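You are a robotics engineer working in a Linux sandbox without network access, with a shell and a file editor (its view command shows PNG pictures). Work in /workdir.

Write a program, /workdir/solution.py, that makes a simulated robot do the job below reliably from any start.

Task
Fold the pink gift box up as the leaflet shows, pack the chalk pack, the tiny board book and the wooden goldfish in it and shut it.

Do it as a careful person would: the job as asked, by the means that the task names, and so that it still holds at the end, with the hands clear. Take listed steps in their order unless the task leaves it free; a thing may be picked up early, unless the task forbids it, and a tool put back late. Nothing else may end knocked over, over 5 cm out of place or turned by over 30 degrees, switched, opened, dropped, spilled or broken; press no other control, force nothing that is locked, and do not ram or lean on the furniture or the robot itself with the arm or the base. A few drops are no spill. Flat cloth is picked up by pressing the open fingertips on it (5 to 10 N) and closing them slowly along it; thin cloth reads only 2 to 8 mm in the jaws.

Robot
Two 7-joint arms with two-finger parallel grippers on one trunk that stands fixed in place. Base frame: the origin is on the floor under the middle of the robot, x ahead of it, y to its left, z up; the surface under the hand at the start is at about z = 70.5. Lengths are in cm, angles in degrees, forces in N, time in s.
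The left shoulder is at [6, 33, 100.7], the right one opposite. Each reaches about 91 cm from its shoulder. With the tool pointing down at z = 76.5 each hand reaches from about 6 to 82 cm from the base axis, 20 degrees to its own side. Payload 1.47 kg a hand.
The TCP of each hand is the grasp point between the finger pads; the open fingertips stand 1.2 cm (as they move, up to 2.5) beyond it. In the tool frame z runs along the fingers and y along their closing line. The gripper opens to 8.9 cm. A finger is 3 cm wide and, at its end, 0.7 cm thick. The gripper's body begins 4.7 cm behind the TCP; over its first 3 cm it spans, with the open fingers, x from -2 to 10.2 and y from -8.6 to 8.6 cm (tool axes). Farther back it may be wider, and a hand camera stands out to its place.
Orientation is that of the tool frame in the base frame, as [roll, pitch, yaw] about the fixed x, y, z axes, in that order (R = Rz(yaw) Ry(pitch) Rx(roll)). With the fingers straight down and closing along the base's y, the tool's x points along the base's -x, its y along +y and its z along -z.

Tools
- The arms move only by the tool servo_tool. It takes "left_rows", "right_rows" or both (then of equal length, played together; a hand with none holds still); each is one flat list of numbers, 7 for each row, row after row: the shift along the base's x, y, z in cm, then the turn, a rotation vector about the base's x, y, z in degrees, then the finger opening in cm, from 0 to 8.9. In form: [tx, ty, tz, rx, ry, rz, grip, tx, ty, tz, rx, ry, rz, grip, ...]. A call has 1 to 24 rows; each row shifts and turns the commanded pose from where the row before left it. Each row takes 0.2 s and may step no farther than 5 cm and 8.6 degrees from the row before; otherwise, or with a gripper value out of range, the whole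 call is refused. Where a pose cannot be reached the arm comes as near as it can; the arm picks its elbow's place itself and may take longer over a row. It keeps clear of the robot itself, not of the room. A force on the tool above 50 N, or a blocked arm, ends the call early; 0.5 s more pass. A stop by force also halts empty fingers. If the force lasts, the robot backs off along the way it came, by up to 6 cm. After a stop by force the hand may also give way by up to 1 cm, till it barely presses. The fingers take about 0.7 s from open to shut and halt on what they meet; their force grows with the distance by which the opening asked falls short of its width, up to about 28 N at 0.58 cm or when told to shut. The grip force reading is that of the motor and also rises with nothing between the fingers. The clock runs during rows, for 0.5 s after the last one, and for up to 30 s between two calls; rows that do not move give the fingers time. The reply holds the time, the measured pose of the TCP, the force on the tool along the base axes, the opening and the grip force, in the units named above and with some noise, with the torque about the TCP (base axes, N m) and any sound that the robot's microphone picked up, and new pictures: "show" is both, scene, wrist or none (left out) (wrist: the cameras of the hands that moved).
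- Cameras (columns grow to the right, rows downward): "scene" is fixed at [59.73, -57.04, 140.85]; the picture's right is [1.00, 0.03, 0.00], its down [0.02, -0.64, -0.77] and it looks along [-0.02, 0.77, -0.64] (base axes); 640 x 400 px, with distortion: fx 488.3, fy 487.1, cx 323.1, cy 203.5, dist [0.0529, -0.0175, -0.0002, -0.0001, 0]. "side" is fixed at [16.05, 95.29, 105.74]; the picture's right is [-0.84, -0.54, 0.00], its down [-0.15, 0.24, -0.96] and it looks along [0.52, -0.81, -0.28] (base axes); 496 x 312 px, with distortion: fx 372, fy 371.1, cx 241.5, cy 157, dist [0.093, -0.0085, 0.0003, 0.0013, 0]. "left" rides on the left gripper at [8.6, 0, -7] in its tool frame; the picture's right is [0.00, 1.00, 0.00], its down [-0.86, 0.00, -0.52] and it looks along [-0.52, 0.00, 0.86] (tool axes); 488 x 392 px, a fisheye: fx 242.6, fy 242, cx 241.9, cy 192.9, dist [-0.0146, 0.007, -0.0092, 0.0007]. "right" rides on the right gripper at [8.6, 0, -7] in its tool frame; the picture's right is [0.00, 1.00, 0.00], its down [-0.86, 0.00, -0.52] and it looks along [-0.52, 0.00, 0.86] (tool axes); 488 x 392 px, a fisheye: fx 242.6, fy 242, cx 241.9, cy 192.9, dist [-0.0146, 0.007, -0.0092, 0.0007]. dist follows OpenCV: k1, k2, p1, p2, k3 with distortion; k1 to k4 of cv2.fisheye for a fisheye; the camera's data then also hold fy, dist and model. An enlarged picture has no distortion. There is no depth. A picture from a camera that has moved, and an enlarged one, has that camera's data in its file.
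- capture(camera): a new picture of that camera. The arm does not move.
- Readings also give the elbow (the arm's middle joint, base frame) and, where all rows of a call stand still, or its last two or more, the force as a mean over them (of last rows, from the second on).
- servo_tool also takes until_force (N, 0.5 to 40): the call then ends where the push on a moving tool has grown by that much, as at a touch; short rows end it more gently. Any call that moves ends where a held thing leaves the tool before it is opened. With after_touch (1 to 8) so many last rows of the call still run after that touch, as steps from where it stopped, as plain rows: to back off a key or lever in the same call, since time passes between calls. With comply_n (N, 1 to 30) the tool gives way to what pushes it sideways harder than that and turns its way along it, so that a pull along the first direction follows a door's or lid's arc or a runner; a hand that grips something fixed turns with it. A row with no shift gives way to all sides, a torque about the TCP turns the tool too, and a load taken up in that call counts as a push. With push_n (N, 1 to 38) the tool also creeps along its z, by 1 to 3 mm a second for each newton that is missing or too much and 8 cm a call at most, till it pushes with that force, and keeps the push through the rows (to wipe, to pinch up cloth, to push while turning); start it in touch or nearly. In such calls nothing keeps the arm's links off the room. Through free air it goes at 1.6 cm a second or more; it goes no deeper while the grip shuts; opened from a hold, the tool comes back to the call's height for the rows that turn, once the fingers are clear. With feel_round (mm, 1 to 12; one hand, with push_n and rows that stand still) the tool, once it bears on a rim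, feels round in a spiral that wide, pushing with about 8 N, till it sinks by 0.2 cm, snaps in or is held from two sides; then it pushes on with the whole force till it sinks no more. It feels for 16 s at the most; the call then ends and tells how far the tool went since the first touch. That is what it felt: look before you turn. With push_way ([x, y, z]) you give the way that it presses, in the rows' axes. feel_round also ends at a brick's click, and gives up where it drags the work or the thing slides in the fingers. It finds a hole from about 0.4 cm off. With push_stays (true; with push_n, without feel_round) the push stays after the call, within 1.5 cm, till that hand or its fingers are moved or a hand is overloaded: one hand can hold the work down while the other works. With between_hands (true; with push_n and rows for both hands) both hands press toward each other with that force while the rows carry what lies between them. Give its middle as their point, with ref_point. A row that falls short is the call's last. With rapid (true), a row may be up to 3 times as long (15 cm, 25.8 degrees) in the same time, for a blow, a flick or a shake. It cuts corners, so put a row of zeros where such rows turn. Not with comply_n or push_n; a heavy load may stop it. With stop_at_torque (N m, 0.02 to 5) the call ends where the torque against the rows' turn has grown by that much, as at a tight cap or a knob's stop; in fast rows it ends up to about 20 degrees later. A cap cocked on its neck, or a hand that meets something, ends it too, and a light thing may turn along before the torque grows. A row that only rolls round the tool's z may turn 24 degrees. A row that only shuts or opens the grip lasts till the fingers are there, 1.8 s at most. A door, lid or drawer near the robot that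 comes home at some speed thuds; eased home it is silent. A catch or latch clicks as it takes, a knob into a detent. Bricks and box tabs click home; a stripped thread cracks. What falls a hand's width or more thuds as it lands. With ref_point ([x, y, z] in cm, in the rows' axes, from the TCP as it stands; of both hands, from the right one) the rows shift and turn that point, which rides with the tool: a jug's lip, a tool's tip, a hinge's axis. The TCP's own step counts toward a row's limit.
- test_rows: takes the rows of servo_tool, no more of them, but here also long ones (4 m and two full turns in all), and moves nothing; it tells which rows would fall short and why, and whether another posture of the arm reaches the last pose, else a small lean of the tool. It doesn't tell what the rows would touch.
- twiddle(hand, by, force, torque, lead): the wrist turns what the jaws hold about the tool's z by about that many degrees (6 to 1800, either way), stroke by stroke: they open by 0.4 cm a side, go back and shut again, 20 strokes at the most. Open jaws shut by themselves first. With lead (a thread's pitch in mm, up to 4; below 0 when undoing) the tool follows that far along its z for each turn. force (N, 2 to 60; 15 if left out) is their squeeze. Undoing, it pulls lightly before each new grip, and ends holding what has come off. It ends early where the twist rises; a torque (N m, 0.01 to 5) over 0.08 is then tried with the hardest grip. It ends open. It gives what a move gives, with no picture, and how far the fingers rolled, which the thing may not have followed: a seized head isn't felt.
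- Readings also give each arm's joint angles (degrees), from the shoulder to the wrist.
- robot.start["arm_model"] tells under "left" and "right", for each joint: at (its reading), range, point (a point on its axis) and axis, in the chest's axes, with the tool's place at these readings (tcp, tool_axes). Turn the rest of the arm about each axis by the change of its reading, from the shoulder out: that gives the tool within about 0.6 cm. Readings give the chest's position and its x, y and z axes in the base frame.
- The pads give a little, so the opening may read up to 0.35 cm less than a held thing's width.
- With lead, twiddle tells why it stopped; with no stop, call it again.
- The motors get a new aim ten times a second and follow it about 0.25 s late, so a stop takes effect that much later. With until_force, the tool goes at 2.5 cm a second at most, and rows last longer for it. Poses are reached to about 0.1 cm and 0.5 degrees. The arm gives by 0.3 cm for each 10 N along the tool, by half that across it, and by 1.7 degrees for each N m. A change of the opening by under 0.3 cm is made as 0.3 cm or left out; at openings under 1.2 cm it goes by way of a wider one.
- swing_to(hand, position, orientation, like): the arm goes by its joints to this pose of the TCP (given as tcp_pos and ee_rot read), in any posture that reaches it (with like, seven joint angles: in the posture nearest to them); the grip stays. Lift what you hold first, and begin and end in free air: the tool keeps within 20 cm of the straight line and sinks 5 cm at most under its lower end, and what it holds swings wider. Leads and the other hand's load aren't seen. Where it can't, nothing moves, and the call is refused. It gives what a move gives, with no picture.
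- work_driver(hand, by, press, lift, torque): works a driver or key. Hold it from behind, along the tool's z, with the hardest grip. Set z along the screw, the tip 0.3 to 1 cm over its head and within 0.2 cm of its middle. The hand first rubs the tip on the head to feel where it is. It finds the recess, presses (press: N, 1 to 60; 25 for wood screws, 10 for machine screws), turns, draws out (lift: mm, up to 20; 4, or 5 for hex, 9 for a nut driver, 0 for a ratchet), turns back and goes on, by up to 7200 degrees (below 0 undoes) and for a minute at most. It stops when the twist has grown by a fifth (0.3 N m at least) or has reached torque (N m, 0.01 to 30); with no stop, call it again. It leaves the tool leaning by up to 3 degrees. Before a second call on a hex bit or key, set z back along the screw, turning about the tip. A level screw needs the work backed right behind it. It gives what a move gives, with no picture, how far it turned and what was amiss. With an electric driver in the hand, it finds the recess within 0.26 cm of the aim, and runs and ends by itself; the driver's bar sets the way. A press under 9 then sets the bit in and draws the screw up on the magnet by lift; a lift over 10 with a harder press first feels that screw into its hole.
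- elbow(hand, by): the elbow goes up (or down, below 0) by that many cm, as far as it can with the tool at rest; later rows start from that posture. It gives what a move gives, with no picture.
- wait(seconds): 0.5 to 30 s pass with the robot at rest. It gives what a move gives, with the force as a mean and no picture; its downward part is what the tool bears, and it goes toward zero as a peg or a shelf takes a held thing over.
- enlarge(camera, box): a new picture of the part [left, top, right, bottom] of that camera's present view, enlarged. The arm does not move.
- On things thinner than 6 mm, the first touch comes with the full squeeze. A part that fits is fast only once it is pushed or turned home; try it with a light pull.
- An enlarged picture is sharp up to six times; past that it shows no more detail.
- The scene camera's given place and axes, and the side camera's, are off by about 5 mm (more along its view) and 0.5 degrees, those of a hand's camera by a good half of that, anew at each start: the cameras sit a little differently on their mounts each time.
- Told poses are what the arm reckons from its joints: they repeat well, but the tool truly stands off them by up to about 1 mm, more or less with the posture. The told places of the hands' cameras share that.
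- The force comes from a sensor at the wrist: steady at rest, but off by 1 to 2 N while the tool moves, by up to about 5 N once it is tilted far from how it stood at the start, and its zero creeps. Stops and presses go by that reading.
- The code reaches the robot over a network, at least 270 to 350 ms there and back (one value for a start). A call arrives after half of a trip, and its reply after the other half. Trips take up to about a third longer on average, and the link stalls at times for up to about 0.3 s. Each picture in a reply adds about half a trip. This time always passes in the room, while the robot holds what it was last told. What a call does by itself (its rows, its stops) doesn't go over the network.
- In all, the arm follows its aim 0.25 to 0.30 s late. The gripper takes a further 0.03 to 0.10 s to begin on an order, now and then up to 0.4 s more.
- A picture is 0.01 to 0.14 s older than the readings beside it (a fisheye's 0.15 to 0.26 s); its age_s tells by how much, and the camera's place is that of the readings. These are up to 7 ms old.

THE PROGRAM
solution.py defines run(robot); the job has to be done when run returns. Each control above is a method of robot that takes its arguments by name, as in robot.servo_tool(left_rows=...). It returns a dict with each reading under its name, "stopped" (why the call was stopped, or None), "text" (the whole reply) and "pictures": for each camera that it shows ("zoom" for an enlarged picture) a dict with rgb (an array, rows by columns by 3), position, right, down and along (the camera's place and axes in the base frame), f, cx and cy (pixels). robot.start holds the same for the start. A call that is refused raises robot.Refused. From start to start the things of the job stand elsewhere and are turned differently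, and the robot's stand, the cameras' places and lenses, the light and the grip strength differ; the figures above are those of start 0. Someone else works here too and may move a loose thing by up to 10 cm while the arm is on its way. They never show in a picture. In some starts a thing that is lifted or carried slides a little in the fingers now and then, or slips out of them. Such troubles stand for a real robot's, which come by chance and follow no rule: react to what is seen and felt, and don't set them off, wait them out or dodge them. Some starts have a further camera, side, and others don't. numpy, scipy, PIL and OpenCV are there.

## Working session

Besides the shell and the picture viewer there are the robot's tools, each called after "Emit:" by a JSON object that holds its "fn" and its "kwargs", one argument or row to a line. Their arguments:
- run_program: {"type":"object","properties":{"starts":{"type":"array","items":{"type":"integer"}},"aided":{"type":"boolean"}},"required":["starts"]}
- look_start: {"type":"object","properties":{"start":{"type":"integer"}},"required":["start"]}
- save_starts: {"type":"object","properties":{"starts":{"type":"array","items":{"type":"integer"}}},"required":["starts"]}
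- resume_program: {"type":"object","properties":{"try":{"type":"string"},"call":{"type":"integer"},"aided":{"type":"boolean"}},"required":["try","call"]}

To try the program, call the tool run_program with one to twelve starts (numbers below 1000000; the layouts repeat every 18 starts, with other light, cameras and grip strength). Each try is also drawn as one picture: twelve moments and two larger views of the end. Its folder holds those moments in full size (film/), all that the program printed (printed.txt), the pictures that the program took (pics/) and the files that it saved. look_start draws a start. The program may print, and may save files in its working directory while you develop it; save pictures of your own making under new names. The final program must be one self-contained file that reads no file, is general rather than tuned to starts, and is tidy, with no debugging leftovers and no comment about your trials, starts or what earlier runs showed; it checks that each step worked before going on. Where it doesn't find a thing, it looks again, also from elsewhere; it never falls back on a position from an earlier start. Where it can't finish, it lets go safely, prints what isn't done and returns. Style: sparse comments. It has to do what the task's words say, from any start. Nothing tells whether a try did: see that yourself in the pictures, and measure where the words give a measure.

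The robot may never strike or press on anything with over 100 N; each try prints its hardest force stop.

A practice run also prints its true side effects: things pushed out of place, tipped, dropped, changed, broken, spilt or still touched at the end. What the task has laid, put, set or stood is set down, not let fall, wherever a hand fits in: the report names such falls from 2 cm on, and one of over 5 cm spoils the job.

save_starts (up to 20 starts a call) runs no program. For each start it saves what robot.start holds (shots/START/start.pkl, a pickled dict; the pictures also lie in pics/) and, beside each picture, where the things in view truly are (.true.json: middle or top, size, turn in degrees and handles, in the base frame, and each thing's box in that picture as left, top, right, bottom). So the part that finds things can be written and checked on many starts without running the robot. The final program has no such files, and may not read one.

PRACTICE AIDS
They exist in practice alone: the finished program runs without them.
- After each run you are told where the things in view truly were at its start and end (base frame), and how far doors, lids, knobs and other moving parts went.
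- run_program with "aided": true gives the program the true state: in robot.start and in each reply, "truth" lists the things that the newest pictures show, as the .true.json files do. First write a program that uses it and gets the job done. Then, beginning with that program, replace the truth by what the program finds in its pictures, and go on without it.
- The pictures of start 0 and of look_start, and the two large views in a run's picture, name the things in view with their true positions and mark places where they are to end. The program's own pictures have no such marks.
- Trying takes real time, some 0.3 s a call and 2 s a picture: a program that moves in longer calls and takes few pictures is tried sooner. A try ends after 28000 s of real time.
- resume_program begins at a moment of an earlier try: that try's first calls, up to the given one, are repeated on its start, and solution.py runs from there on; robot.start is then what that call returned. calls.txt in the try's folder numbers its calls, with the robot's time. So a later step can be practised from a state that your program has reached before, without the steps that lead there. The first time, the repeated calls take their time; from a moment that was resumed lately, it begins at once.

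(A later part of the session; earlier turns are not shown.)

Emit:
{"fn": "run_program", "kwargs": {
  "starts": [0,7,16,5],
  "aided": true
}}

```text
start 0: the program ran to its end; ended at 1139 s after 421 calls; force stops 0; side effects: none; picture: runs/071_start0/film.png
truly, at the start (base frame, cm): pink gift box middle [57.1, 28.6, 70.6], turned -70.0 degrees; chalk pack middle [59.8, -0.3, 71.9], turned -95.0 degrees; pink gift box inside top [57.4, 28.8, 70.8], turned -70.0 degrees; tiny board book middle [55.2, -11.1, 71.9], turned -78.0 degrees; wooden goldfish middle [50.9, 0.1, 71.9], turned -82.0 degrees; wooden play tray middle [55.2, -6.6, 71.2], turned -90.0 degrees; pink gift box left front ear middle [45.7, 36.0, 70.6], turned to -0.0 degrees (shut 90.0, open 0.0); pink gift box left outer wall middle [53.0, 39.6, 70.6], turned to -0.0 degrees (shut 90.0, open 0.0); pink gift box front wall middle [49.3, 25.8, 70.6], turned to 0.0 degrees (shut 90.0, open 0.0); pink gift box left wall top middle [51.9, 42.7, 70.6], turned to 0.0 degrees (shut 90.0, open 0.0); pink gift box left inner wall middle [50.8, 45.7, 70.6], turned to 0.0 degrees (shut 90.0, open 0.0); pink gift box left back ear middle [61.0, 41.6, 70.6], turned to 0.0 degrees (shut 90.0, open 0.0); pink gift box back wall middle [64.9, 31.5, 70.6], turned to -0.0 degrees (shut 90.0, open 0.0); pink gift box right front ear middle [53.2, 15.6, 70.6], turned to -0.0 degrees (shut 90.0, open 0.0); pink gift box right inner wall middle [63.3, 11.6, 70.6], turned to 0.0 degrees (shut 90.0, open 0.0); pink gift box right outer wall middle [61.1, 17.6, 70.6], turned to -0.0 degrees (shut 90.0, open 0.0)
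truly, at the end (base frame, cm): pink gift box middle [48.6, 19.6, 70.6], turned -76.0 degrees; chalk pack middle [48.1, 24.7, 71.6], turned -167.0 degrees; pink gift box inside top [49.0, 19.7, 70.8], turned -76.0 degrees; tiny board book middle [49.5, 19.4, 71.6], turned 12.0 degrees; wooden goldfish middle [50.9, 14.9, 71.6], turned -151.0 degrees; pink gift box right wall top middle [50.7, 11.3, 76.4], turned to 90.8 degrees (shut 90.0, open 0.0); pink gift box lid middle [48.7, 19.6, 76.2], turned to 91.5 degrees (shut 90.0, open 0.0); pink gift box right front ear middle [47.7, 10.6, 73.4], turned to 89.5 degrees (shut 90.0, open 0.0); pink gift box left wall top middle [46.6, 27.8, 76.5], turned to 87.3 degrees (shut 90.0, open 0.0); pink gift box right lid wing middle [50.6, 12.1, 74.1], turned to 88.9 degrees (shut 90.0, open 0.0); pink gift box front wall middle [43.4, 18.3, 73.5], turned to 89.3 degrees (shut 90.0, open 0.0); pink gift box tuck flap middle [43.6, 18.3, 73.4], turned to 88.1 degrees (shut 90.0, open 0.0); pink gift box right inner wall middle [50.6, 11.7, 73.6], turned to 88.5 degrees (shut 90.0, open 0.0); pink gift box right outer wall middle [50.8, 11.0, 73.6], turned to 89.5 degrees (shut 90.0, open 0.0); pink gift box left front ear middle [43.6, 27.1, 73.4], turned to 89.5 degrees (shut 90.0, open 0.0); pink gift box right back ear middle [53.6, 12.0, 73.4], turned to 89.5 degrees (shut 90.0, open 0.0)
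truly, parts that move: pink gift box left front ear turns from 90 (shut) to 0 (open) degrees: -0 at the start, -8 to 90 on the way, 89.5 at the end; pink gift box left outer wall turns from 90 (shut) to 0 (open) degrees: -0 at the start, -0 to 90.4 on the way, 89.5 at the end; pink gift box front wall turns from 90 (shut) to 0 (open) degrees: 0 at the start, 0 to 138.6 on the way, 89.3 at the end; pink gift box left wall top turns from 90 (shut) to 0 (open) degrees: 0 at the start, 0 to 88.7 on the way, 87.3 at the end; pink gift box left inner wall turns from 90 (shut) to 0 (open) degrees: 0 at the start, 0 to 119 on the way, 92 at the end; pink gift box left back ear turns from 90 (shut) to 0 (open) degrees: 0 at the start, -0.9 to 127.6 on the way, 89.5 at the end; pink gift box back wall turns from 90 (shut) to 0 (open) degrees: -0 at the start, -0 to 142.5 on the way, 91.1 at the end; pink gift box right front ear turns from 90 (shut) to 0 (open) degrees: -0 at the start, -8 to 90.1 on the way, 89.5 at the end

start 7: the program ran to its end; ended at 1023 s after 376 calls; force stops 0; side effects: none; picture: runs/071_start7/film.png
truly, at the start (base frame, cm): pink gift box middle [59.5, 21.7, 70.6], turned -128.0 degrees; chalk pack middle [61.4, -17.4, 71.9], turned -93.0 degrees; pink gift box inside top [59.8, 21.4, 70.8], turned -128.0 degrees; tiny board book middle [57.1, -28.3, 71.9], turned -76.0 degrees; wooden goldfish middle [52.5, -17.3, 71.9], turned -80.0 degrees; wooden play tray middle [56.9, -23.8, 71.2], turned -88.0 degrees; blue cylinder block middle [80.8, -24.3, 72.4], turned -73.0 degrees; blue stacking ring middle [78.5, -12.0, 71.4], turned -90.0 degrees; pink gift box right front ear middle [46.3, 18.3, 70.6], turned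 to -0.0 degrees (shut 90.0, open 0.0); pink gift box right wall top middle [50.2, 9.9, 70.6], turned to 0.0 degrees (shut 90.0, open 0.0); pink gift box right outer wall middle [52.2, 12.5, 70.6], turned to -0.0 degrees (shut 90.0, open 0.0); red cube block middle [83.0, -19.0, 72.1], turned -90.0 degrees; pink gift box right inner wall middle [48.2, 7.5, 70.6], turned to 0.0 degrees (shut 90.0, open 0.0); yellow triangle block middle [83.5, -29.3, 72.4], turned -56.0 degrees; green hexagon block middle [80.8, -34.9, 72.4], turned -39.0 degrees; pink gift box right lid wing middle [66.3, 3.7, 70.6], turned to 0.0 degrees (shut 90.0, open 0.0)
truly, at the end (base frame, cm): pink gift box middle [48.1, 20.6, 70.6], turned -101.0 degrees; chalk pack middle [49.9, 25.3, 71.6], turned -10.0 degrees; pink gift box inside top [48.5, 20.6, 70.8], turned -101.0 degrees; tiny board book middle [49.1, 20.1, 71.6], turned -10.0 degrees; wooden goldfish middle [48.2, 15.3, 71.6], turned -16.0 degrees; pink gift box left wall top middle [49.7, 29.0, 76.5], turned to 88.4 degrees (shut 90.0, open 0.0); pink gift box right wall top middle [46.5, 12.3, 76.5], turned to 88.6 degrees (shut 90.0, open 0.0); pink gift box lid middle [48.2, 20.6, 76.2], turned to 91.5 degrees (shut 90.0, open 0.0); pink gift box left lid wing middle [49.7, 28.2, 74.1], turned to 90.1 degrees (shut 90.0, open 0.0); pink gift box left front ear middle [46.7, 29.6, 73.4], turned to 89.5 degrees (shut 90.0, open 0.0); pink gift box right lid wing middle [46.8, 13.0, 74.1], turned to 88.9 degrees (shut 90.0, open 0.0); pink gift box left inner wall middle [49.7, 28.6, 73.6], turned to 90.9 degrees (shut 90.0, open 0.0); pink gift box left outer wall middle [49.8, 29.3, 73.6], turned to 89.5 degrees (shut 90.0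, open 0.0); pink gift box right front ear middle [43.5, 12.8, 73.4], turned to 89.5 degrees (shut 90.0, open 0.0); pink gift box right outer wall middle [46.5, 11.9, 73.6], turned to 89.5 degrees (shut 90.0, open 0.0); pink gift box right inner wall middle [46.6, 12.6, 73.6], turned to 90.7 degrees (shut 90.0, open 0.0)
truly, parts that move: pink gift box right front ear turns from 90 (shut) to 0 (open) degrees: -0 at the start, -8.7 to 90.1 on the way, 89.5 at the end; pink gift box right wall top turns from 90 (shut) to 0 (open) degrees: 0 at the start, 0 to 99 on the way, 88.6 at the end; pink gift box right outer wall turns from 90 (shut) to 0 (open) degrees: -0 at the start, -0 to 90.4 on the way, 89.5 at the end; pink gift box right inner wall turns from 90 (shut) to 0 (open) degrees: 0 at the start, 0 to 108.7 on the way, 90.7 at the end; pink gift box right lid wing turns from 90 (shut) to 0 (open) degrees: 0 at the start, 0 to 146.4 on the way, 88.9 at the end; pink gift box front wall turns from 90 (shut) to 0 (open) degrees: 0 at the start, 0 to 139 on the way, 89.3 at the end; pink gift box left front ear turns from 90 (shut) to 0 (open) degrees: -0 at the start, -8.7 to 89.8 on the way, 89.5 at the end; pink gift box left outer wall turns from 90 (shut) to 0 (open) degrees: -0 at the start, -0 to 90.3 on the way, 89.5 at the end

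start 16: the program ran to its end; ended at 1056 s after 370 calls; force stops 0; side effects: none; picture: runs/071_start16/film.png
truly, at the start (base frame, cm): pink gift box middle [46.2, 30.3, 70.6], turned -80.0 degrees; chalk pack middle [47.8, -29.0, 71.9], turned 82.0 degrees; pink gift box inside top [46.6, 30.4, 70.8], turned -80.0 degrees; tiny board book middle [53.0, -18.6, 71.9], turned 99.0 degrees; wooden goldfish middle [56.7, -29.9, 71.9], turned 95.0 degrees; wooden play tray middle [52.8, -23.1, 71.2], turned 87.0 degrees; pink gift box right outer wall middle [48.4, 18.8, 70.6], turned to -0.0 degrees (shut 90.0, open 0.0); pink gift box back wall middle [54.4, 31.8, 70.6], turned to -0.0 degrees (shut 90.0, open 0.0); glockenspiel mallet middle [66.2, -37.0, 71.3], turned -90.0 degrees; green hexagon block middle [75.8, -19.9, 72.4], turned -39.0 degrees; pink gift box right back ear middle [56.2, 21.1, 70.6], turned to 0.0 degrees (shut 90.0, open 0.0); pink gift box right wall top middle [49.0, 15.6, 70.6], turned to 0.0 degrees (shut 90.0, open 0.0); pink gift box front wall middle [38.1, 28.8, 70.6], turned to 0.0 degrees (shut 90.0, open 0.0); pink gift box right front ear middle [40.2, 18.1, 70.6], turned to -0.0 degrees (shut 90.0, open 0.0); toy glockenspiel middle [75.0, -37.0, 71.8], turned -90.0 degrees; pink gift box right inner wall middle [49.5, 12.4, 70.6], turned to 0.0 degrees (shut 90.0, open 0.0)
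truly, at the end (base frame, cm): pink gift box middle [48.4, 22.0, 70.6], turned -85.0 degrees; chalk pack middle [47.4, -41.8, 71.3], turned 82.0 degrees; pink gift box inside top [48.8, 22.0, 70.8], turned -85.0 degrees; tiny board book middle [53.0, -18.6, 71.9], turned 99.0 degrees; wooden goldfish middle [56.7, -29.9, 71.9], turned 95.0 degrees; pink gift box tuck flap middle [54.0, 22.5, 89.5], turned to -0.9 degrees (shut 90.0, open 0.0); pink gift box lid middle [53.9, 22.5, 81.7], turned to -0.0 degrees (shut 90.0, open 0.0); pink gift box right lid wing middle [54.9, 12.7, 81.8], turned to 0.0 degrees (shut 90.0, open 0.0); pink gift box right wall top middle [49.2, 13.5, 76.5], turned to 89.8 degrees (shut 90.0, open 0.0); pink gift box left lid wing middle [53.0, 32.3, 81.8], turned to 0.1 degrees (shut 90.0, open 0.0); pink gift box left wall top middle [47.6, 30.5, 76.5], turned to 88.7 degrees (shut 90.0, open 0.0); pink gift box front wall middle [43.1, 21.5, 73.5], turned to 90.1 degrees (shut 90.0, open 0.0); pink gift box back wall middle [53.8, 22.5, 73.6], turned to 89.5 degrees (shut 90.0, open 0.0); pink gift box right inner wall middle [49.2, 13.9, 73.6], turned to 89.5 degrees (shut 90.0, open 0.0); pink gift box left inner wall middle [47.6, 30.1, 73.6], turned to 90.6 degrees (shut 90.0, open 0.0); pink gift box right front ear middle [46.2, 13.2, 73.4], turned to 89.5 degrees (shut 90.0, open 0.0)
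truly, parts that move: pink gift box right outer wall turns from 90 (shut) to 0 (open) degrees: -0 at the start, -0 to 90.4 on the way, 89.5 at the end; pink gift box back wall turns from 90 (shut) to 0 (open) degrees: -0 at the start, -0 to 141.5 on the way, 89.5 at the end; pink gift box right back ear turns from 90 (shut) to 0 (open) degrees: 0 at the start, -11.1 to 150.2 on the way, 89.5 at the end; pink gift box right wall top turns from 90 (shut) to 0 (open) degrees: 0 at the start, -0.1 to 99 on the way, 89.8 at the end; pink gift box front wall turns from 90 (shut) to 0 (open) degrees: 0 at the start, 0 to 139.8 on the way, 90.1 at the end; pink gift box right front ear turns from 90 (shut) to 0 (open) degrees: -0 at the start, -10.4 to 90 on the way, 89.5 at the end; pink gift box right inner wall turns from 90 (shut) to 0 (open) degrees: 0 at the start, 0 to 108.5 on the way, 89.5 at the end; pink gift box left back ear turns from 90 (shut) to 0 (open) degrees: 0 at the start, -0.9 to 130.6 on the way, 89.5 at the end

start 5: the program ran to its end; ended at 447 s after 141 calls; force stops 0; side effects: none; picture: runs/071_start5/film.png
truly, at the start (base frame, cm): pink gift box middle [63.4, 33.1, 70.6], turned -81.0 degrees; chalk pack middle [66.7, -10.1, 71.9], turned 81.0 degrees; pink gift box inside top [63.8, 33.2, 70.8], turned -81.0 degrees; tiny board book middle [72.0, 0.3, 71.9], turned 98.0 degrees; wooden goldfish middle [75.5, -11.1, 71.9], turned 94.0 degrees; pink gift box front wall middle [55.3, 31.9, 70.6], turned to 0.0 degrees (shut 90.0, open 0.0); pink gift box right front ear middle [57.0, 21.1, 70.6], turned to -0.0 degrees (shut 90.0, open 0.0); pink gift box left front ear middle [53.7, 42.6, 70.6], turned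 to -0.0 degrees (shut 90.0, open 0.0); pink gift box right outer wall middle [65.2, 21.5, 70.6], turned to -0.0 degrees (shut 90.0, open 0.0); pink gift box right wall top middle [65.6, 18.3, 70.6], turned to 0.0 degrees (shut 90.0, open 0.0); pink gift box right inner wall middle [66.1, 15.1, 70.6], turned to 0.0 degrees (shut 90.0, open 0.0); pink gift box left outer wall middle [61.7, 44.7, 70.6], turned to -0.0 degrees (shut 90.0, open 0.0); pink gift box left wall top middle [61.2, 47.9, 70.6], turned to 0.0 degrees (shut 90.0, open 0.0); pink gift box back wall middle [71.7, 34.3, 70.6], turned to -0.0 degrees (shut 90.0, open 0.0); pink gift box right back ear middle [73.1, 23.6, 70.6], turned to 0.0 degrees (shut 90.0, open 0.0); wooden play tray middle [71.7, -4.2, 71.2], turned 86.0 degrees
truly, at the end (base frame, cm): pink gift box middle [52.1, 23.5, 70.7], turned -78.0 degrees; chalk pack middle [67.1, -9.9, 71.9], turned 79.0 degrees; pink gift box inside top [52.5, 23.6, 70.8], turned -78.0 degrees; tiny board book middle [72.8, 0.2, 71.9], turned 96.0 degrees; wooden goldfish middle [75.9, -11.3, 71.9], turned 92.0 degrees; pink gift box left front ear middle [44.1, 32.9, 73.4], turned to -0.7 degrees (shut 90.0, open 0.0); pink gift box right front ear middle [48.7, 11.7, 73.4], turned to -0.7 degrees (shut 90.0, open 0.0); pink gift box front wall middle [46.4, 22.3, 73.5], turned to 81.5 degrees (shut 90.0, open 0.0); pink gift box left outer wall middle [49.6, 35.0, 70.7], turned to 0.0 degrees (shut 90.0, open 0.0); pink gift box left wall top middle [49.0, 38.2, 70.7], turned to -0.0 degrees (shut 90.0, open 0.0); pink gift box right outer wall middle [54.6, 12.1, 70.7], turned to -0.0 degrees (shut 90.0, open 0.0); pink gift box left inner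 wall middle [48.3, 41.3, 70.7], turned to -0.0 degrees (shut 90.0, open 0.0); pink gift box left lid wing middle [64.5, 36.2, 76.3], turned to 0.9 degrees (shut 90.0, open 0.0); pink gift box left back ear middle [57.6, 35.8, 71.7], turned to 0.1 degrees (shut 90.0, open 0.0); pink gift box right wall top middle [55.2, 8.9, 70.7], turned to 0.0 degrees (shut 90.0, open 0.0); pink gift box right inner wall middle [55.9, 5.8, 70.7], turned to 0.1 degrees (shut 90.0, open 0.0)
truly, parts that move: pink gift box front wall turns from 90 (shut) to 0 (open) degrees: 0 at the start, 0 to 140.2 on the way, 81.5 at the end; pink gift box right front ear turns from 90 (shut) to 0 (open) degrees: -0 at the start, -11.2 to -0 on the way, -0.7 at the end; pink gift box left front ear turns from 90 (shut) to 0 (open) degrees: -0 at the start, -11.2 to -0 on the way, -0.7 at the end; pink gift box right outer wall turns from 90 (shut) to 0 (open) degrees: -0 at the start, -0 to 0.3 on the way, -0 at the end; pink gift box right wall top turns from 90 (shut) to 0 (open) degrees: 0 at the start, 0 to 0.5 on the way, 0 at the end; pink gift box right inner wall turns from 90 (shut) to 0 (open) degrees: 0 at the start, 0 to 0.1 on the way, 0.1 at the end; pink gift box left outer wall turns from 90 (shut) to 0 (open) degrees: -0 at the start, -0 to 0.4 on the way, 0 at the end; pink gift box left wall top turns from 90 (shut) to 0 (open) degrees: 0 at the start, 0 to 0 on the way, -0 at the end
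```

```bash
cd /workdir; ./lb 4
```

```text
== runs/071_start0
   ! 139 look/views:987 ['right hand out of reach, approached as far as the arm can: row 6 (row 6: the arm is stretched; short by 2.1 cm and 8.0 degrees)']
fold the right ears: the right hand can't reach
   ! 203 lock_side:1377 ['heard: click, click']
   ! 241 lock_side:1374 ['heard: click, click']
END n 421 t 1138.0
swings 3 plans 12
== runs/071_start16
   ! 168 lock_side:1374 ['heard: click, click']
   ! 213 lock_side:1374 ['heard: click, click']
   ! 243 pack/stow:1535 ['right hand out of reach, approached as far as the arm can: row 11 (row 11: joint 1 at its end (1 is at the shoulder); short by 0.8']
pack the chalk pack: the right hand can't reach
# pack the chalk pack 1 n 258 t 766.3
  toy chalk pack n 261 [ 75.62 -43.75 180.     9.25   6.  ] ([47.4, -41.8, 71.3], 82)
  toy chalk pack n 262 [ 75.12 -43.88 180.     9.25   6.25] ([47.4, -41.8, 71.3], 82)
  toy chalk pack n 265 [ 75.25 -43.88 180.     9.5    6.25] ([47.4, -41.8, 71.3], 82)
  toy chalk pack n 268 [ 75.25 -43.88 180.     9.5    6.25] ([47.4, -41.8, 71.3], 82)
  toy chalk pack n 271 [ 75.38 -43.88 180.     9.25   6.25] ([47.4, -41.8, 71.3], 82)
  toy chalk pack n 274 [ 75.38 -43.88 180.     9.25   6.25] ([47.4, -41.8, 71.3], 82)
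  toy chalk pack n 277 [ 75.12 -43.88 180.     9.25   6.25] ([47.4, -41.8, 71.3], 82)
  toy chalk pack n 280 [ 75.25 -43.88 180.     9.5    6.25] ([47.4, -41.8, 71.3], 82)
pack the chalk pack: the fingers don't get hold of the chalk pack
# pack the chalk pack 2 n 294 t 860.7
  toy chalk pack n 297 [ 75.38 -43.88 180.     9.25   6.25] ([47.4, -41.8, 71.3], 82)
  toy chalk pack n 300 [ 75.38 -43.88 180.     9.25   6.25] ([47.4, -41.8, 71.3], 82)
  toy chalk pack n 303 [ 75.38 -43.88 180.     9.25   6.25] ([47.4, -41.8, 71.3], 82)
  toy chalk pack n 306 [ 75.38 -43.88 180.     9.25   6.25] ([47.4, -41.8, 71.3], 82)
  toy chalk pack n 309 [ 75.38 -43.88 180.     9.25   6.25] ([47.4, -41.8, 71.3], 82)
  toy chalk pack n 312 [ 75.38 -44.   180.     9.25   6.5 ] ([47.4, -41.8, 71.3], 82)
  toy chalk pack n 315 [ 75.38 -43.88 180.     9.25   6.25] ([47.4, -41.8, 71.3], 82)
  toy chalk pack n 318 [ 75.38 -43.88 180.     9.25   6.25] ([47.4, -41.8, 71.3], 82)
pack the chalk pack: the fingers don't get hold of the chalk pack
# pack the chalk pack 3 n 332 t 959.3
  toy chalk pack n 335 [ 75.38 -43.88 180.     9.25   6.25] ([47.4, -41.8, 71.3], 82)
  toy chalk pack n 338 [ 75.38 -43.88 180.     9.25   6.25] ([47.4, -41.8, 71.3], 82)
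  toy chalk pack n 341 [ 75.38 -43.88 180.     9.25   6.25] ([47.4, -41.8, 71.3], 82)
  toy chalk pack n 344 [ 75.38 -43.88 180.     9.25   6.25] ([47.4, -41.8, 71.3], 82)
  toy chalk pack n 347 [ 75.38 -43.88 180.     9.25   6.25] ([47.4, -41.8, 71.3], 82)
  toy chalk pack n 350 [ 75.38 -43.88 180.     9.25   6.25] ([47.4, -41.8, 71.3], 82)
  toy chalk pack n 353 [ 75.38 -43.88 180.     9.25   6.25] ([47.4, -41.8, 71.3], 82)
  toy chalk pack n 356 [ 75.38 -43.88 180.     9.25   6.25] ([47.4, -41.8, 71.3], 82)
pack the chalk pack: the fingers don't get hold of the chalk pack
exit
END n 370 t 1055.2
swings 4 plans 6
== runs/071_start5
   ! 83 push_back:1299 ['left hand out of reach, approached as far as the arm can: row 17 (row 17: the arm is stretched; short by 0.6 cm and 3.0 degrees)']
fold the back wall: the left hand can't reach
   ! 84 retreat/leave:979 ['left hand out of reach, approached as far as the arm can: row 1 (row 1: the arm is stretched; short by 1.0 cm and 0.0 degrees)']
# fold the back wall 1 n 90 t 276.1
   ! 106 push_back:1299 ['left hand out of reach, approached as far as the arm can: row 17 (row 17: the arm is stretched; short by 1.2 cm and 7.0 degrees)']
fold the back wall: the left hand can't reach
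   ! 107 retreat/leave:979 ['left hand out of reach, approached as far as the arm can: row 1 (row 1: the arm is stretched; short by 1.1 cm and 0.0 degrees)']
# fold the back wall 2 n 113 t 348.8
   ! 120 push_back:1299 ['left hand out of reach, approached as far as the arm can: row 17 (row 17: the arm is stretched; short by 1.2 cm and 7.0 degrees)']
fold the back wall: the left hand can't reach
   ! 121 retreat/leave:979 ['left hand out of reach, approached as far as the arm can: row 2 (row 2: the arm is stretched; short by 2.0 cm and 0.0 degrees)']
# fold the back wall 3 n 127 t 395.7
   ! 134 push_back:1299 ['left hand out of reach, approached as far as the arm can: row 16 (row 16: the arm is stretched; short by 0.9 cm and 5.0 degrees)']
fold the back wall: the left hand can't reach
   ! 135 retreat/leave:979 ['left hand out of reach, approached as far as the arm can: row 4 (row 4: the arm is stretched; short by 1.1 cm and 0.0 degrees)']
exit
END n 141 t 445.8
swings 1 plans 6
== runs/071_start7
  toy wooden goldfish n 2 [ 52.5  -16.9   99.46   6.95   3.58] ([52.5, -17.3, 71.9], 100)
   ! 163 lock_side:1374 ['heard: click, click']
   ! 212 lock_side:1374 ['heard: click, click']
  toy wooden goldfish n 271 [ 51.12  16.5  180.     7.25   3.5 ] ([50.6, 16.5, 71.6], 0)
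END n 376 t 1022.2
swings 3 plans 4
```

```bash
cd /workdir; awk '/^# pack the chalk pack 0/{p=1} p' runs/071_start16/trace.txt | head -42 | cut -c1-250; echo; grep elbow runs/071_start16/trace.txt | cut -c1-150; grep swing runs/071_start16/log.txt
```

```text
# pack the chalk pack 0 n 228 t 679.1
  plan FOR_PACKING -1 [48.75 22.    6.  ] lack [0.] [0.] 0.4s
     229 t683 pack/bring/ease:1116 L3 [-5.6   4.03  3.16] F[0 0 1] w0.28 q[-1,16,-8,138,50,43,39]   
     230 t685 pack/bring/take_along:1208 L0 [-5.61  4.02  3.16] F[0 0 1] w0.28 R3 [ -8.36 -14.35  27.39] F[ 0  1 -1] w8.83 q[84,11,-40,107,22,52,103]   
     231 t687 pack/bring/look/views:987 L6 [-5.74  4.02  3.14] F[0 0 1] w0.28 q[2,10,-4,147,60,36,41] R6 [-7.09 -9.84 27.42] F[ 0  1 -1] w8.83 q[84,11,-40,107,22,52,103]   
 look 27 n 232 [48.6 22.   5.6] d [-0.2 -0.  -0.4] ri=97(90) err [ 0.15 -0.03 -0.19]  0.2s
     233 t691 pack/let_go/leave:979 L11 [-5.52 19.04 11.96] F[0 1 1] w4.00 q[-11,0,-18,140,33,57,45]   
     234 t694 pack:1597 L7 [ 5.05  9.02 27.76] F[0 0 1] w8.88 q[0,6,-6,106,16,78,55]   
     235 t700 pack/take/views:987 R24 [ -5.3  -50.44   9.31] F[ 0  0 -1] w6.68 q[120,-22,-110,133,-39,50,-36]   
     236 t702 pack/take/views:987 R4 [ -5.28 -50.49   7.62] F[ 0  1 -1] w6.68 q[124,-26,-113,132,-45,51,-39]   
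  toy chalk pack n 236 [ 47.88 -28.95  81.87   8.27   4.28] ([47.8, -29.0, 71.9], 82)
     237 t704 pack/take:1505 R3 [ -5.62 -50.57   3.63] F[ 0  0 -1] w5.84 q[130,-30,-121,133,-52,47,-34]   
     238 t706 pack/take:1505 R6 [ -5.62 -50.61   1.44] F[ 0  1 -1] w5.84 q[133,-34,-125,132,-56,46,-31] {'until_force': 5}  
     239 t708 pack/take:1510 R7 [ -5.63 -50.66   1.22] F[0 1 0] w4.20 q[133,-34,-125,132,-56,46,-31]   
     240 t714 pack/stow:1528 R22 [ -0.97 -27.1    4.43] F[ 1  1 -1] w4.20 q[152,-50,-113,120,-72,51,-105]   
     241 t716 pack/stow/views:987 L2 [ 5.08  8.83 27.76] F[0 0 1] w8.88 q[0,6,-6,106,16,78,55]   
 look 28 n 242 [48.5 21.9  5.6] d [-0.  -0.1  0. ] lt=92 rbe=85(90) ri=97(90) ro=86(90) err [ 0.13 -0.09 -0.03]  0.2s
   ! 243 pack/stow:1535 ['right hand out of reach, approached as far as the arm can: row 11 (row 11: joint 1 at its end (1 is at the shoulder); short by 0.8']
     243 t721 pack/stow:1535 R19 [-0.98 -9.87  8.26] F[ 1  1 -1] w4.20 q[175,-80,-92,94,-90,86,-96]   
     244 t726 pack/put_back:1551 R24 [ -7.25 -63.     9.02] F[ 0  1 -1] w4.20 q[93,-77,-84,132,-83,93,-42]   
     245 t728 pack/put_back:1551 R2 [ -7.28 -63.33   8.9 ] F[ 1  0 -1] w4.20 q[94,-77,-84,131,-82,94,-38]   
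     246 t732 pack/put_back:1551 R18 [ -7.3  -63.35   1.81] F[ 1  0 -1] w4.20 q[95,-80,-94,131,-91,88,-36] {'until_force': 4}  
pack the chalk pack: the right hand can't reach
     247 t734 retreat:1145 L2 [ 5.12  8.96 27.75] F[0 0 1] w8.88 q[0,6,-6,106,16,78,55]   
     248 t737 retreat/leave:979 R12 [ -6.99 -61.9   26.72] F[ 1  1 -1] w6.72 q[97,-68,-64,117,-64,108,-41]   
   elbow 249 retreat/leave:979 right 16 [ 97 -68 -64 117 -64 108 -41] [ 47 -14 -48 123 -21  70 -73] 2.1s
     249 t740 retreat/leave:979 L0 [ 5.12  8.97 27.75] F[0 0 0] w8.88 R0 [ -6.93 -61.89  26.59] F[0 1 0] w6.72   
     250 t741 retreat:1145 R2 [ -6.93 -61.94  26.67] F[ 0  0 -1] w6.72 q[47,-14,-48,123,-21,70,-73]   
     251 t744 look/go_to_look:1000 L9 [-5.2   8.88 27.87] F[0 0 0] w8.88 q[-4,-30,-1,143,18,58,113]   
     252 t750 look/views:987 L24 [-5.17  8.91 27.9 ] F[-1  1  0] w8.88 q[-4,-29,-1,143,18,58,113] R24 [ -7.08 -18.44  27.42] F[ 0  1 -1] w8.64 q[47,-1,-7,118,13,52,91]   
     253 t751 look/views:987 L4 [-5.16  8.9  27.9 ] F[-1  0  0] w8.88 q[-4,-29,-1,143,18,58,113] R4 [-7.14 -9.8  27.38] F[ 1  1 -1] w8.64 q[51,8,-3,108,13,49,109]   
 look 29 n 254 [48.5 21.9  5.2] d [-0.1  0.  -0.4] lt=92(89) rbe=85 ri=97 err [ 0.06 -0.05 -0.26]  0.3s
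     255 t755 look_inside/rise_inside:1570 L9 [ 5.14  8.85 27.78] F[-1  0  0] w8.88 q[0,6,-6,105,17,79,54]   
     256 t761 look_inside/views:987 L24 [ 5.14  8.85 27.77] F[-1  0  0] w8.88 q[0,6,-6,105,17,79,54] R24 [ -2.42 -13.61  21.45] F[ 1  1 -1] w8.64 q[42,14,5,108,-7,45,-53]   
     257 t766 look_inside/views:987 L18 [ 5.14  8.86 27.77] F[0 0 1] w8.88 q[0,6,-6,105,17,79,54] R18 [-1.98  0.09 14.9 ] F[ 1  1 -1] w8.64 q[48,41,12,79,-25,54,-114]   
 look 30 n 258 [48.5 21.9  5.9] d [ 0.1 -0.   0.7] ri=97(90) ro=86 err [ 0.11 -0.1   0.62]  0.1s
# pack the chalk pack 1 n 258 t 766.3
     259 t773 pack/take/views:987 R23 [ -5.71 -50.49   7.6 ] F[ 0  1 -1] w6.64 q[13,10,-3,136,-15,38,-61]   
  toy chalk pack n 259 None ([47.4, -41.8, 71.3], 82)
     260 t779 pack/take/seek_toy/views:987 R24 [ -7.67 -53.    25.5 ] F[ 1  1 -1] w8.44 q[1,-19,-5,137,13,55,80]   
     261 t782 pack/take/seek_toy/views:987 R6 [ -8.28 -53.97  25.85] F[ 1  1 -1] w8.83 q[-3,-20,-4,138,18,56,103]   
  toy chalk pack n 261 [ 75.62 -43.75 180.     9.25   6.  ] ([47.4, -41.8, 71.3], 82)

   elbow 110 fold_ears/leave:979 right 4 [132  40 -77 142 154  28 -30] [125  28 -72 140 162  24 -47] 1.6s
   elbow 249 retreat/leave:979 right 16 [ 97 -68 -64 117 -64 108 -41] [ 47 -14 -48 123 -21  70 -73] 2.1s
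   swing 4 survey:1017 right [ 32 -13 -55   1  47  -2 -23]
   swing 116 look:1056 right [-47 -19  69   3 -39 -17  19]
   swing 138 look:1056 left [ 59  14 -47   3 -28 -17  23]
   swing 184 look:1056 left [-116  -61  129    3  -30  -18   24]
```

```bash
cd /workdir && cut -c1-200 runs/071_start5/log.txt | head -42; awk '$1>=78 && $1<=84' runs/071_start5/trace.txt | cut -c1-230; echo; awk '$1>=130 && $1<=141' runs/071_start0/trace.txt | cut -c1-230; grep "plan\|^#" runs/071_start0/log.txt | cut -c1-100 | head -24
```

```text
calibrate 0.000 [63.34 33.27  8.37] err [-0.06  0.17 -0.18] [ 0.2   0.06  0.22 -0.29  0.3   0.11] [-0.05  0.26  0.47  0.06  0.    0.2 ] 3.4s []
survey edge 50.75 tray [72.   -3.75 87.    0.63] things cm2 386.375
# fold the front wall 0 n 5 t 17.4
  plan FOR_FRONT 1 [ 56.25  32.   -12.  ] lack [0.] [0.] 1.5s
 look 1 n 11 [63.4 33.3  8.3] d [ 0.   0.  -0.1]  err [-0.05  0.19 -0.11]  0.1s
 look 2 n 15 [57.3 30.6 -6.2] d [ 1.1 -1.4  5.8]  err [-0.17  0.27 -0.33]  0.2s
 look 3 n 24 [57.4 30.8 -6. ] d [0.  0.2 0.2]  err [-0.02  0.18  0.17]  0.2s
 look 4 n 30 [57.5 30.9 -7.2] d [ 0.1  0.1 -1.1] front=81(82) err [-0.04  0.3  -0.29]  0.4s
   swing 31 look:1056 left [-111   -6  113    0   -4   -1    3]
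# lift the lid 0 n 32 t 95.7
  plan FOR_BACK 1 [52.25 28.   12.  ] lack [0.] [0.5] 7.4s
 look 5 n 39 [57.4 30.3 -7.4] d [-0.1 -0.6 -0.3] front=90(90) err [-0.01  0.34 -0.22]  0.1s
 look 6 n 42 [52.4 28.  12.3] d [0.1 0.  0.3]  err [-0.01  0.33 -0.05]  0.1s
 look 7 n 49 [52.6 28.3 12. ] d [ 0.2  0.2 -0.3] front=82(82) err [-0.19  0.16 -0.14]  0.2s
 look 8 n 59 [52.5 28.2 13. ] d [-0.1 -0.1  1. ] lid=13(13) err [-0.12  0.27 -0.37]  0.3s
# lift the back wall 0 n 59 t 179.6
 look 9 n 67 [52.5 28.1 12.9] d [-0.  -0.1 -0.1]  err [-0.13  0.2  -0.22]  0.2s
 look 10 n 73 [52.5 28.1 12.7] d [ 0.1  0.  -0.3] back=23(23) lid=22(20) err [-0.17  0.22 -0.35]  0.6s
# fold the back wall 0 n 73 t 225.8
  plan FOR_BACK 1 None lack [0.] [1.] 6.7s
 look 11 n 82 [52.5 27.9 13.1] d [-0.  -0.2  0.5]  err [-0.11  0.24 -0.42]  0.2s
   ! 83 push_back:1299 ['left hand out of reach, approached as far as the arm can: row 17 (row 17: the arm is stretched; short by 0.6 cm and 3.0 degrees)']
fold the back wall: the left hand can't reach
   ! 84 retreat/leave:979 ['left hand out of reach, approached as far as the arm can: row 1 (row 1: the arm is stretched; short by 1.0 cm and 0.0 degrees)']
 look 12 n 90 [52.3 27.6 13. ] d [-0.2 -0.4 -0.1] back=22 lid=21 err [-0.12  0.16 -0.14]  2.3s
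# fold the back wall 1 n 90 t 276.1
  plan FOR_BACK 1 [52.25 24.   12.  ] lack [0.] [0.] 8.6s
 look 13 n 95 [52.3 27.7 13.2] d [-0.   0.1  0.1] front=90(90) err [-0.04  0.27  0.04]  0.2s
 look 14 n 98 [52.2 24.  12. ] d [-0.  0. -0.]  err [-0.06  0.24  0.08]  0.2s
 look 15 n 105 [52.3 24.2 12. ] d [0.1 0.2 0. ] front=83(82) err [-0.16  0.22 -0.28]  0.4s
   ! 106 push_back:1299 ['left hand out of reach, approached as far as the arm can: row 17 (row 17: the arm is stretched; short by 1.2 cm and 7.0 degrees)']
fold the back wall: the left hand can't reach
   ! 107 retreat/leave:979 ['left hand out of reach, approached as far as the arm can: row 1 (row 1: the arm is stretched; short by 1.1 cm and 0.0 degrees)']
 look 16 n 113 [52.1 23.9 12. ] d [-0.2 -0.3 -0. ] back=22 lid=19 err [-0.1   0.24 -0.25]  2.7s
# fold the back wall 2 n 113 t 348.8
  plan FOR_BACK 1 None lack [0.] [0.] 8.6s
 look 17 n 119 [52.2 24.1 12. ] d [ 0.1  0.2 -0. ]  err [-0.18  0.2  -0.36]  0.3s
   ! 120 push_back:1299 ['left hand out of reach, approached as far as the arm can: row 17 (row 17: the arm is stretched; short by 1.2 cm and 7.0 degrees)']
fold the back wall: the left hand can't reach
   ! 121 retreat/leave:979 ['left hand out of reach, approached as far as the arm can: row 2 (row 2: the arm is stretched; short by 2.0 cm and 0.0 degrees)']
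 look 18 n 127 [52.  23.8 11.9] d [-0.2 -0.3 -0.1] back=22 lid=19 err [-0.06  0.22 -0.08]  2.6s
# fold the back wall 3 n 127 t 395.7
     78 t248 push_back/hold_down:1078 R5 [  0.31 -13.76   1.02] F[0 0 1] w0.00 q[31,54,4,83,56,42,-22] {'until_force': 8}  
     79 t251 push_back/hold_down:1080 R10 [  0.63 -13.58   0.47] F[-7 -4 20] w0.00 q[31,56,5,82,56,42,-23] {'push_n': 26}  
     80 t253 push_back/hold_down:1083 R4 [  0.64 -13.58   0.47] F[-4 -2 25] w0.00 q[30,55,5,82,57,42,-24] {'push_n': 26}  
     81 t254 push_back/hold_down/now_holding/look/views:987 L2 [-5.28  8.91 27.76] F[0 0 1] w8.87 q[-36,-25,21,138,28,60,104] R0 [  0.64 -13.58   0.47] F[-5 -2 26] w0.00   
     83 t260 push_back:1299 L24 [26.56 -3.18 18.54] F[0 0 0] w0.00 q[-7,68,10,24,10,85,12] R0 [  0.61 -13.41   0.47] F[-5 -2 26] w0.00   
     84 t262 retreat/leave:979 L7 [26.42 -2.83 19.52] F[-1  0  1] w0.00 q[-8,66,10,26,11,85,12] R0 [  0.61 -13.41   0.47] F[-5 -3 26] w0.00   

     130 t369 fold_ears/steady/clamp/now_holding/look/views:987 L0 [-5.36  4.2   3.17] F[0 0 1] w0.28 R9 [ -4.35 -11.61  27.  ] F[0 1 0] w8.88 q[72,31,-22,78,21,57,119]   
     132 t372 fold_ears/steady/press:1109 L7 [-5.22  4.06  3.14] F[-1 -2  8] w0.28 q[-60,27,36,128,11,48,44] {'push_n': 9}  
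     133 t378 fold_ears/leave:979 L0 [-5.25  4.09  3.14] F[-2 -1  8] w0.32 R24 [  6.06 -12.46   2.03] F[1 0 0] w0.00 q[37,53,9,88,85,29,-2]   
     134 t384 fold_ears/leave:979 L0 [-5.14  4.16  3.13] F[-1 -1  9] w0.32 R24 [ 3.52 -5.57  2.25] F[ 0 -1  1] w0.00 q[80,72,-33,61,165,-5,-51]   
     135 t389 fold_ears/leave:979 L0 [-5.17  4.15  3.13] F[-1 -1  9] w0.28 R21 [  0.66 -19.04  11.99] F[0 0 0] w0.00 q[89,31,-36,115,150,18,-49]   
     136 t394 fold_ears/leave:979 L0 [-5.11  4.15  3.12] F[ 0 -1 10] w0.32 R24 [ -2.03 -10.04   2.14] F[-1 -2  0] w0.00 q[79,53,-21,88,144,9,-36]   
     137 t400 fold_ears/leave:979 L0 [-5.17  4.18  3.12] F[ 1 -1  8] w0.28 R24 [-2.06 -9.99  2.12] F[0 0 0] w0.00 q[78,53,-20,88,145,8,-38]   
     138 t403 fold_ears/leave:979 L0 [-5.19  4.16  3.11] F[0 0 8] w0.28 R7 [ -4.51 -19.09  11.97] F[0 0 0] w0.00 q[86,27,-26,114,146,8,-44]   
     139 t406 look/views:987 L0 [-5.17  4.14  3.11] F[-1 -1  8] w0.28 R9 [ -4.43 -15.36  26.51] F[0 0 0] w7.56 q[46,62,61,27,126,-76,-49]   
     140 t408 retreat:1145 L0 [-5.16  4.14  3.11] F[-1 -1  8] w0.28 R2 [ -4.53 -15.55  26.94] F[0 0 0] w8.88 q[46,63,60,25,126,-77,-50]   
     141 t412 retreat:1149 L0 [-5.16  4.14  3.1 ] F[-1 -1  9] w0.28 R0 [ -4.61 -15.57  26.99] F[0 0 0] w8.88   
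# fold the front wall 0 n 5 t 17.0
  plan FOR_FRONT -1 [44.75 30.   30.  ] lack [0.] [0.] 0.7s
  plan FOR_FRONT -1 [44.75 30.   30.  ] lack [0.] [0.] 0.5s
# lift the lid 0 n 44 t 108.7
  plan FOR_BACK 1 [43.75 36.   12.  ] lack [0.] [0.] 0.7s
# lift the back wall 0 n 72 t 181.7
# fold the back wall 0 n 86 t 229.3
# straighten the lid 0 n 103 t 290.4
  plan FOR_SQUARING 1 [48.75 36.    6.  ] lack [0.] [0.] 0.5s
# fold the right ears 0 n 121 t 343.1
  plan FOR_EARS -1 [ 48.75  36.   -12.  ] lack [0.] [0.] 0.5s
# fold the left ears 0 n 148 t 423.4
  plan FOR_EARS 1 [48.75 36.   18.  ] lack [0.] [0.] 0.8s
# square the lid 0 n 169 t 492.0
# raise the left wall 0 n 176 t 518.9
  plan FOR_SIDE 1 [49.75 38.    6.  ] lack [0.] [0.] 0.6s
# lock the left wall 0 n 192 t 561.9
# raise the right wall 0 n 214 t 609.0
  plan FOR_SIDE -1 [49.75 40.   18.  ] lack [0.] [0.] 0.5s
# lock the right wall 0 n 234 t 667.3
# pack the chalk pack 0 n 256 t 714.0
  plan FOR_PACKING -1 [49.75 22.   18.  ] lack [0.] [0.] 1.0s
# pack the wooden goldfish 0 n 276 t 772.7
# pack the tiny board book 0 n 291 t 820.9
```

```bash
cd /workdir; ls; wc -l src/*.py; cat build.sh; cat dev/w2.py; ls runs | tail -12
```

```text
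aa.py
aa2.py
aa3.py
aa4.py
aa5.py
aa6.py
build.sh
c1.py
c2.py
c3.py
c4.py
c5.py
c6.py
chk.py
dev
dry.py
lb
lg
looks.py
mont.py
o1.py
opt.py
pics
r1.py
r2.py
r3.py
r4.py
r5.py
r6.py
r7.py
runs
shots
solution.py
src
src_v1
src_v2
src_v3
src_v4
start0
sub.py
t1.py
t2.py
t3.py
t70.py
t71.py
t72.py
t73.py
tools_geom.py
tools_lay.py
tools_sheet.py
tv1.py
v
v.png
ve.py
ve2.py
ve3.py
vfit.py
vlib.py
vo.py
vres.py
vroom.py
  382 src/a_core.py
  168 src/b_sight.py
  161 src/b_tfit.py
  225 src/c_ways.py
  521 src/d_ops.py
  211 src/e_main.py
  143 src/z_dev.py
 1811 total
#!/bin/bash
# dev build: ./build.sh dev/xN.py
cd /workdir; cat src/[a-y]_*.py src/z_dev.py $1 > solution.py; python3 -m pyflakes solution.py 2>/dev/null | grep -v redefinition; python3 -c "import ast;ast.parse(open('solution.py').read())"
WATCH.update(["lock_side","tuck","press_lid"])
_go=Bench.go
def go(self, s, way, **o):
    n=5
    if sys._getframe(1).f_code.co_name=="tuck" and len(way) > n:
        for i in range(0,len(way),n):
            _go(self, s, way[i:i+n], **(o if i+n>=len(way) else {k:v for k,v in o.items() if k!="rest"})); self.bot.play()
        return
    return _go(self, s, way, **o)
Bench.go=go
066_start10
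067_start0
067_start10
067_start16
067_start7
068_start7
069_start7
070_start16
071_start0
071_start16
071_start5
071_start7
```

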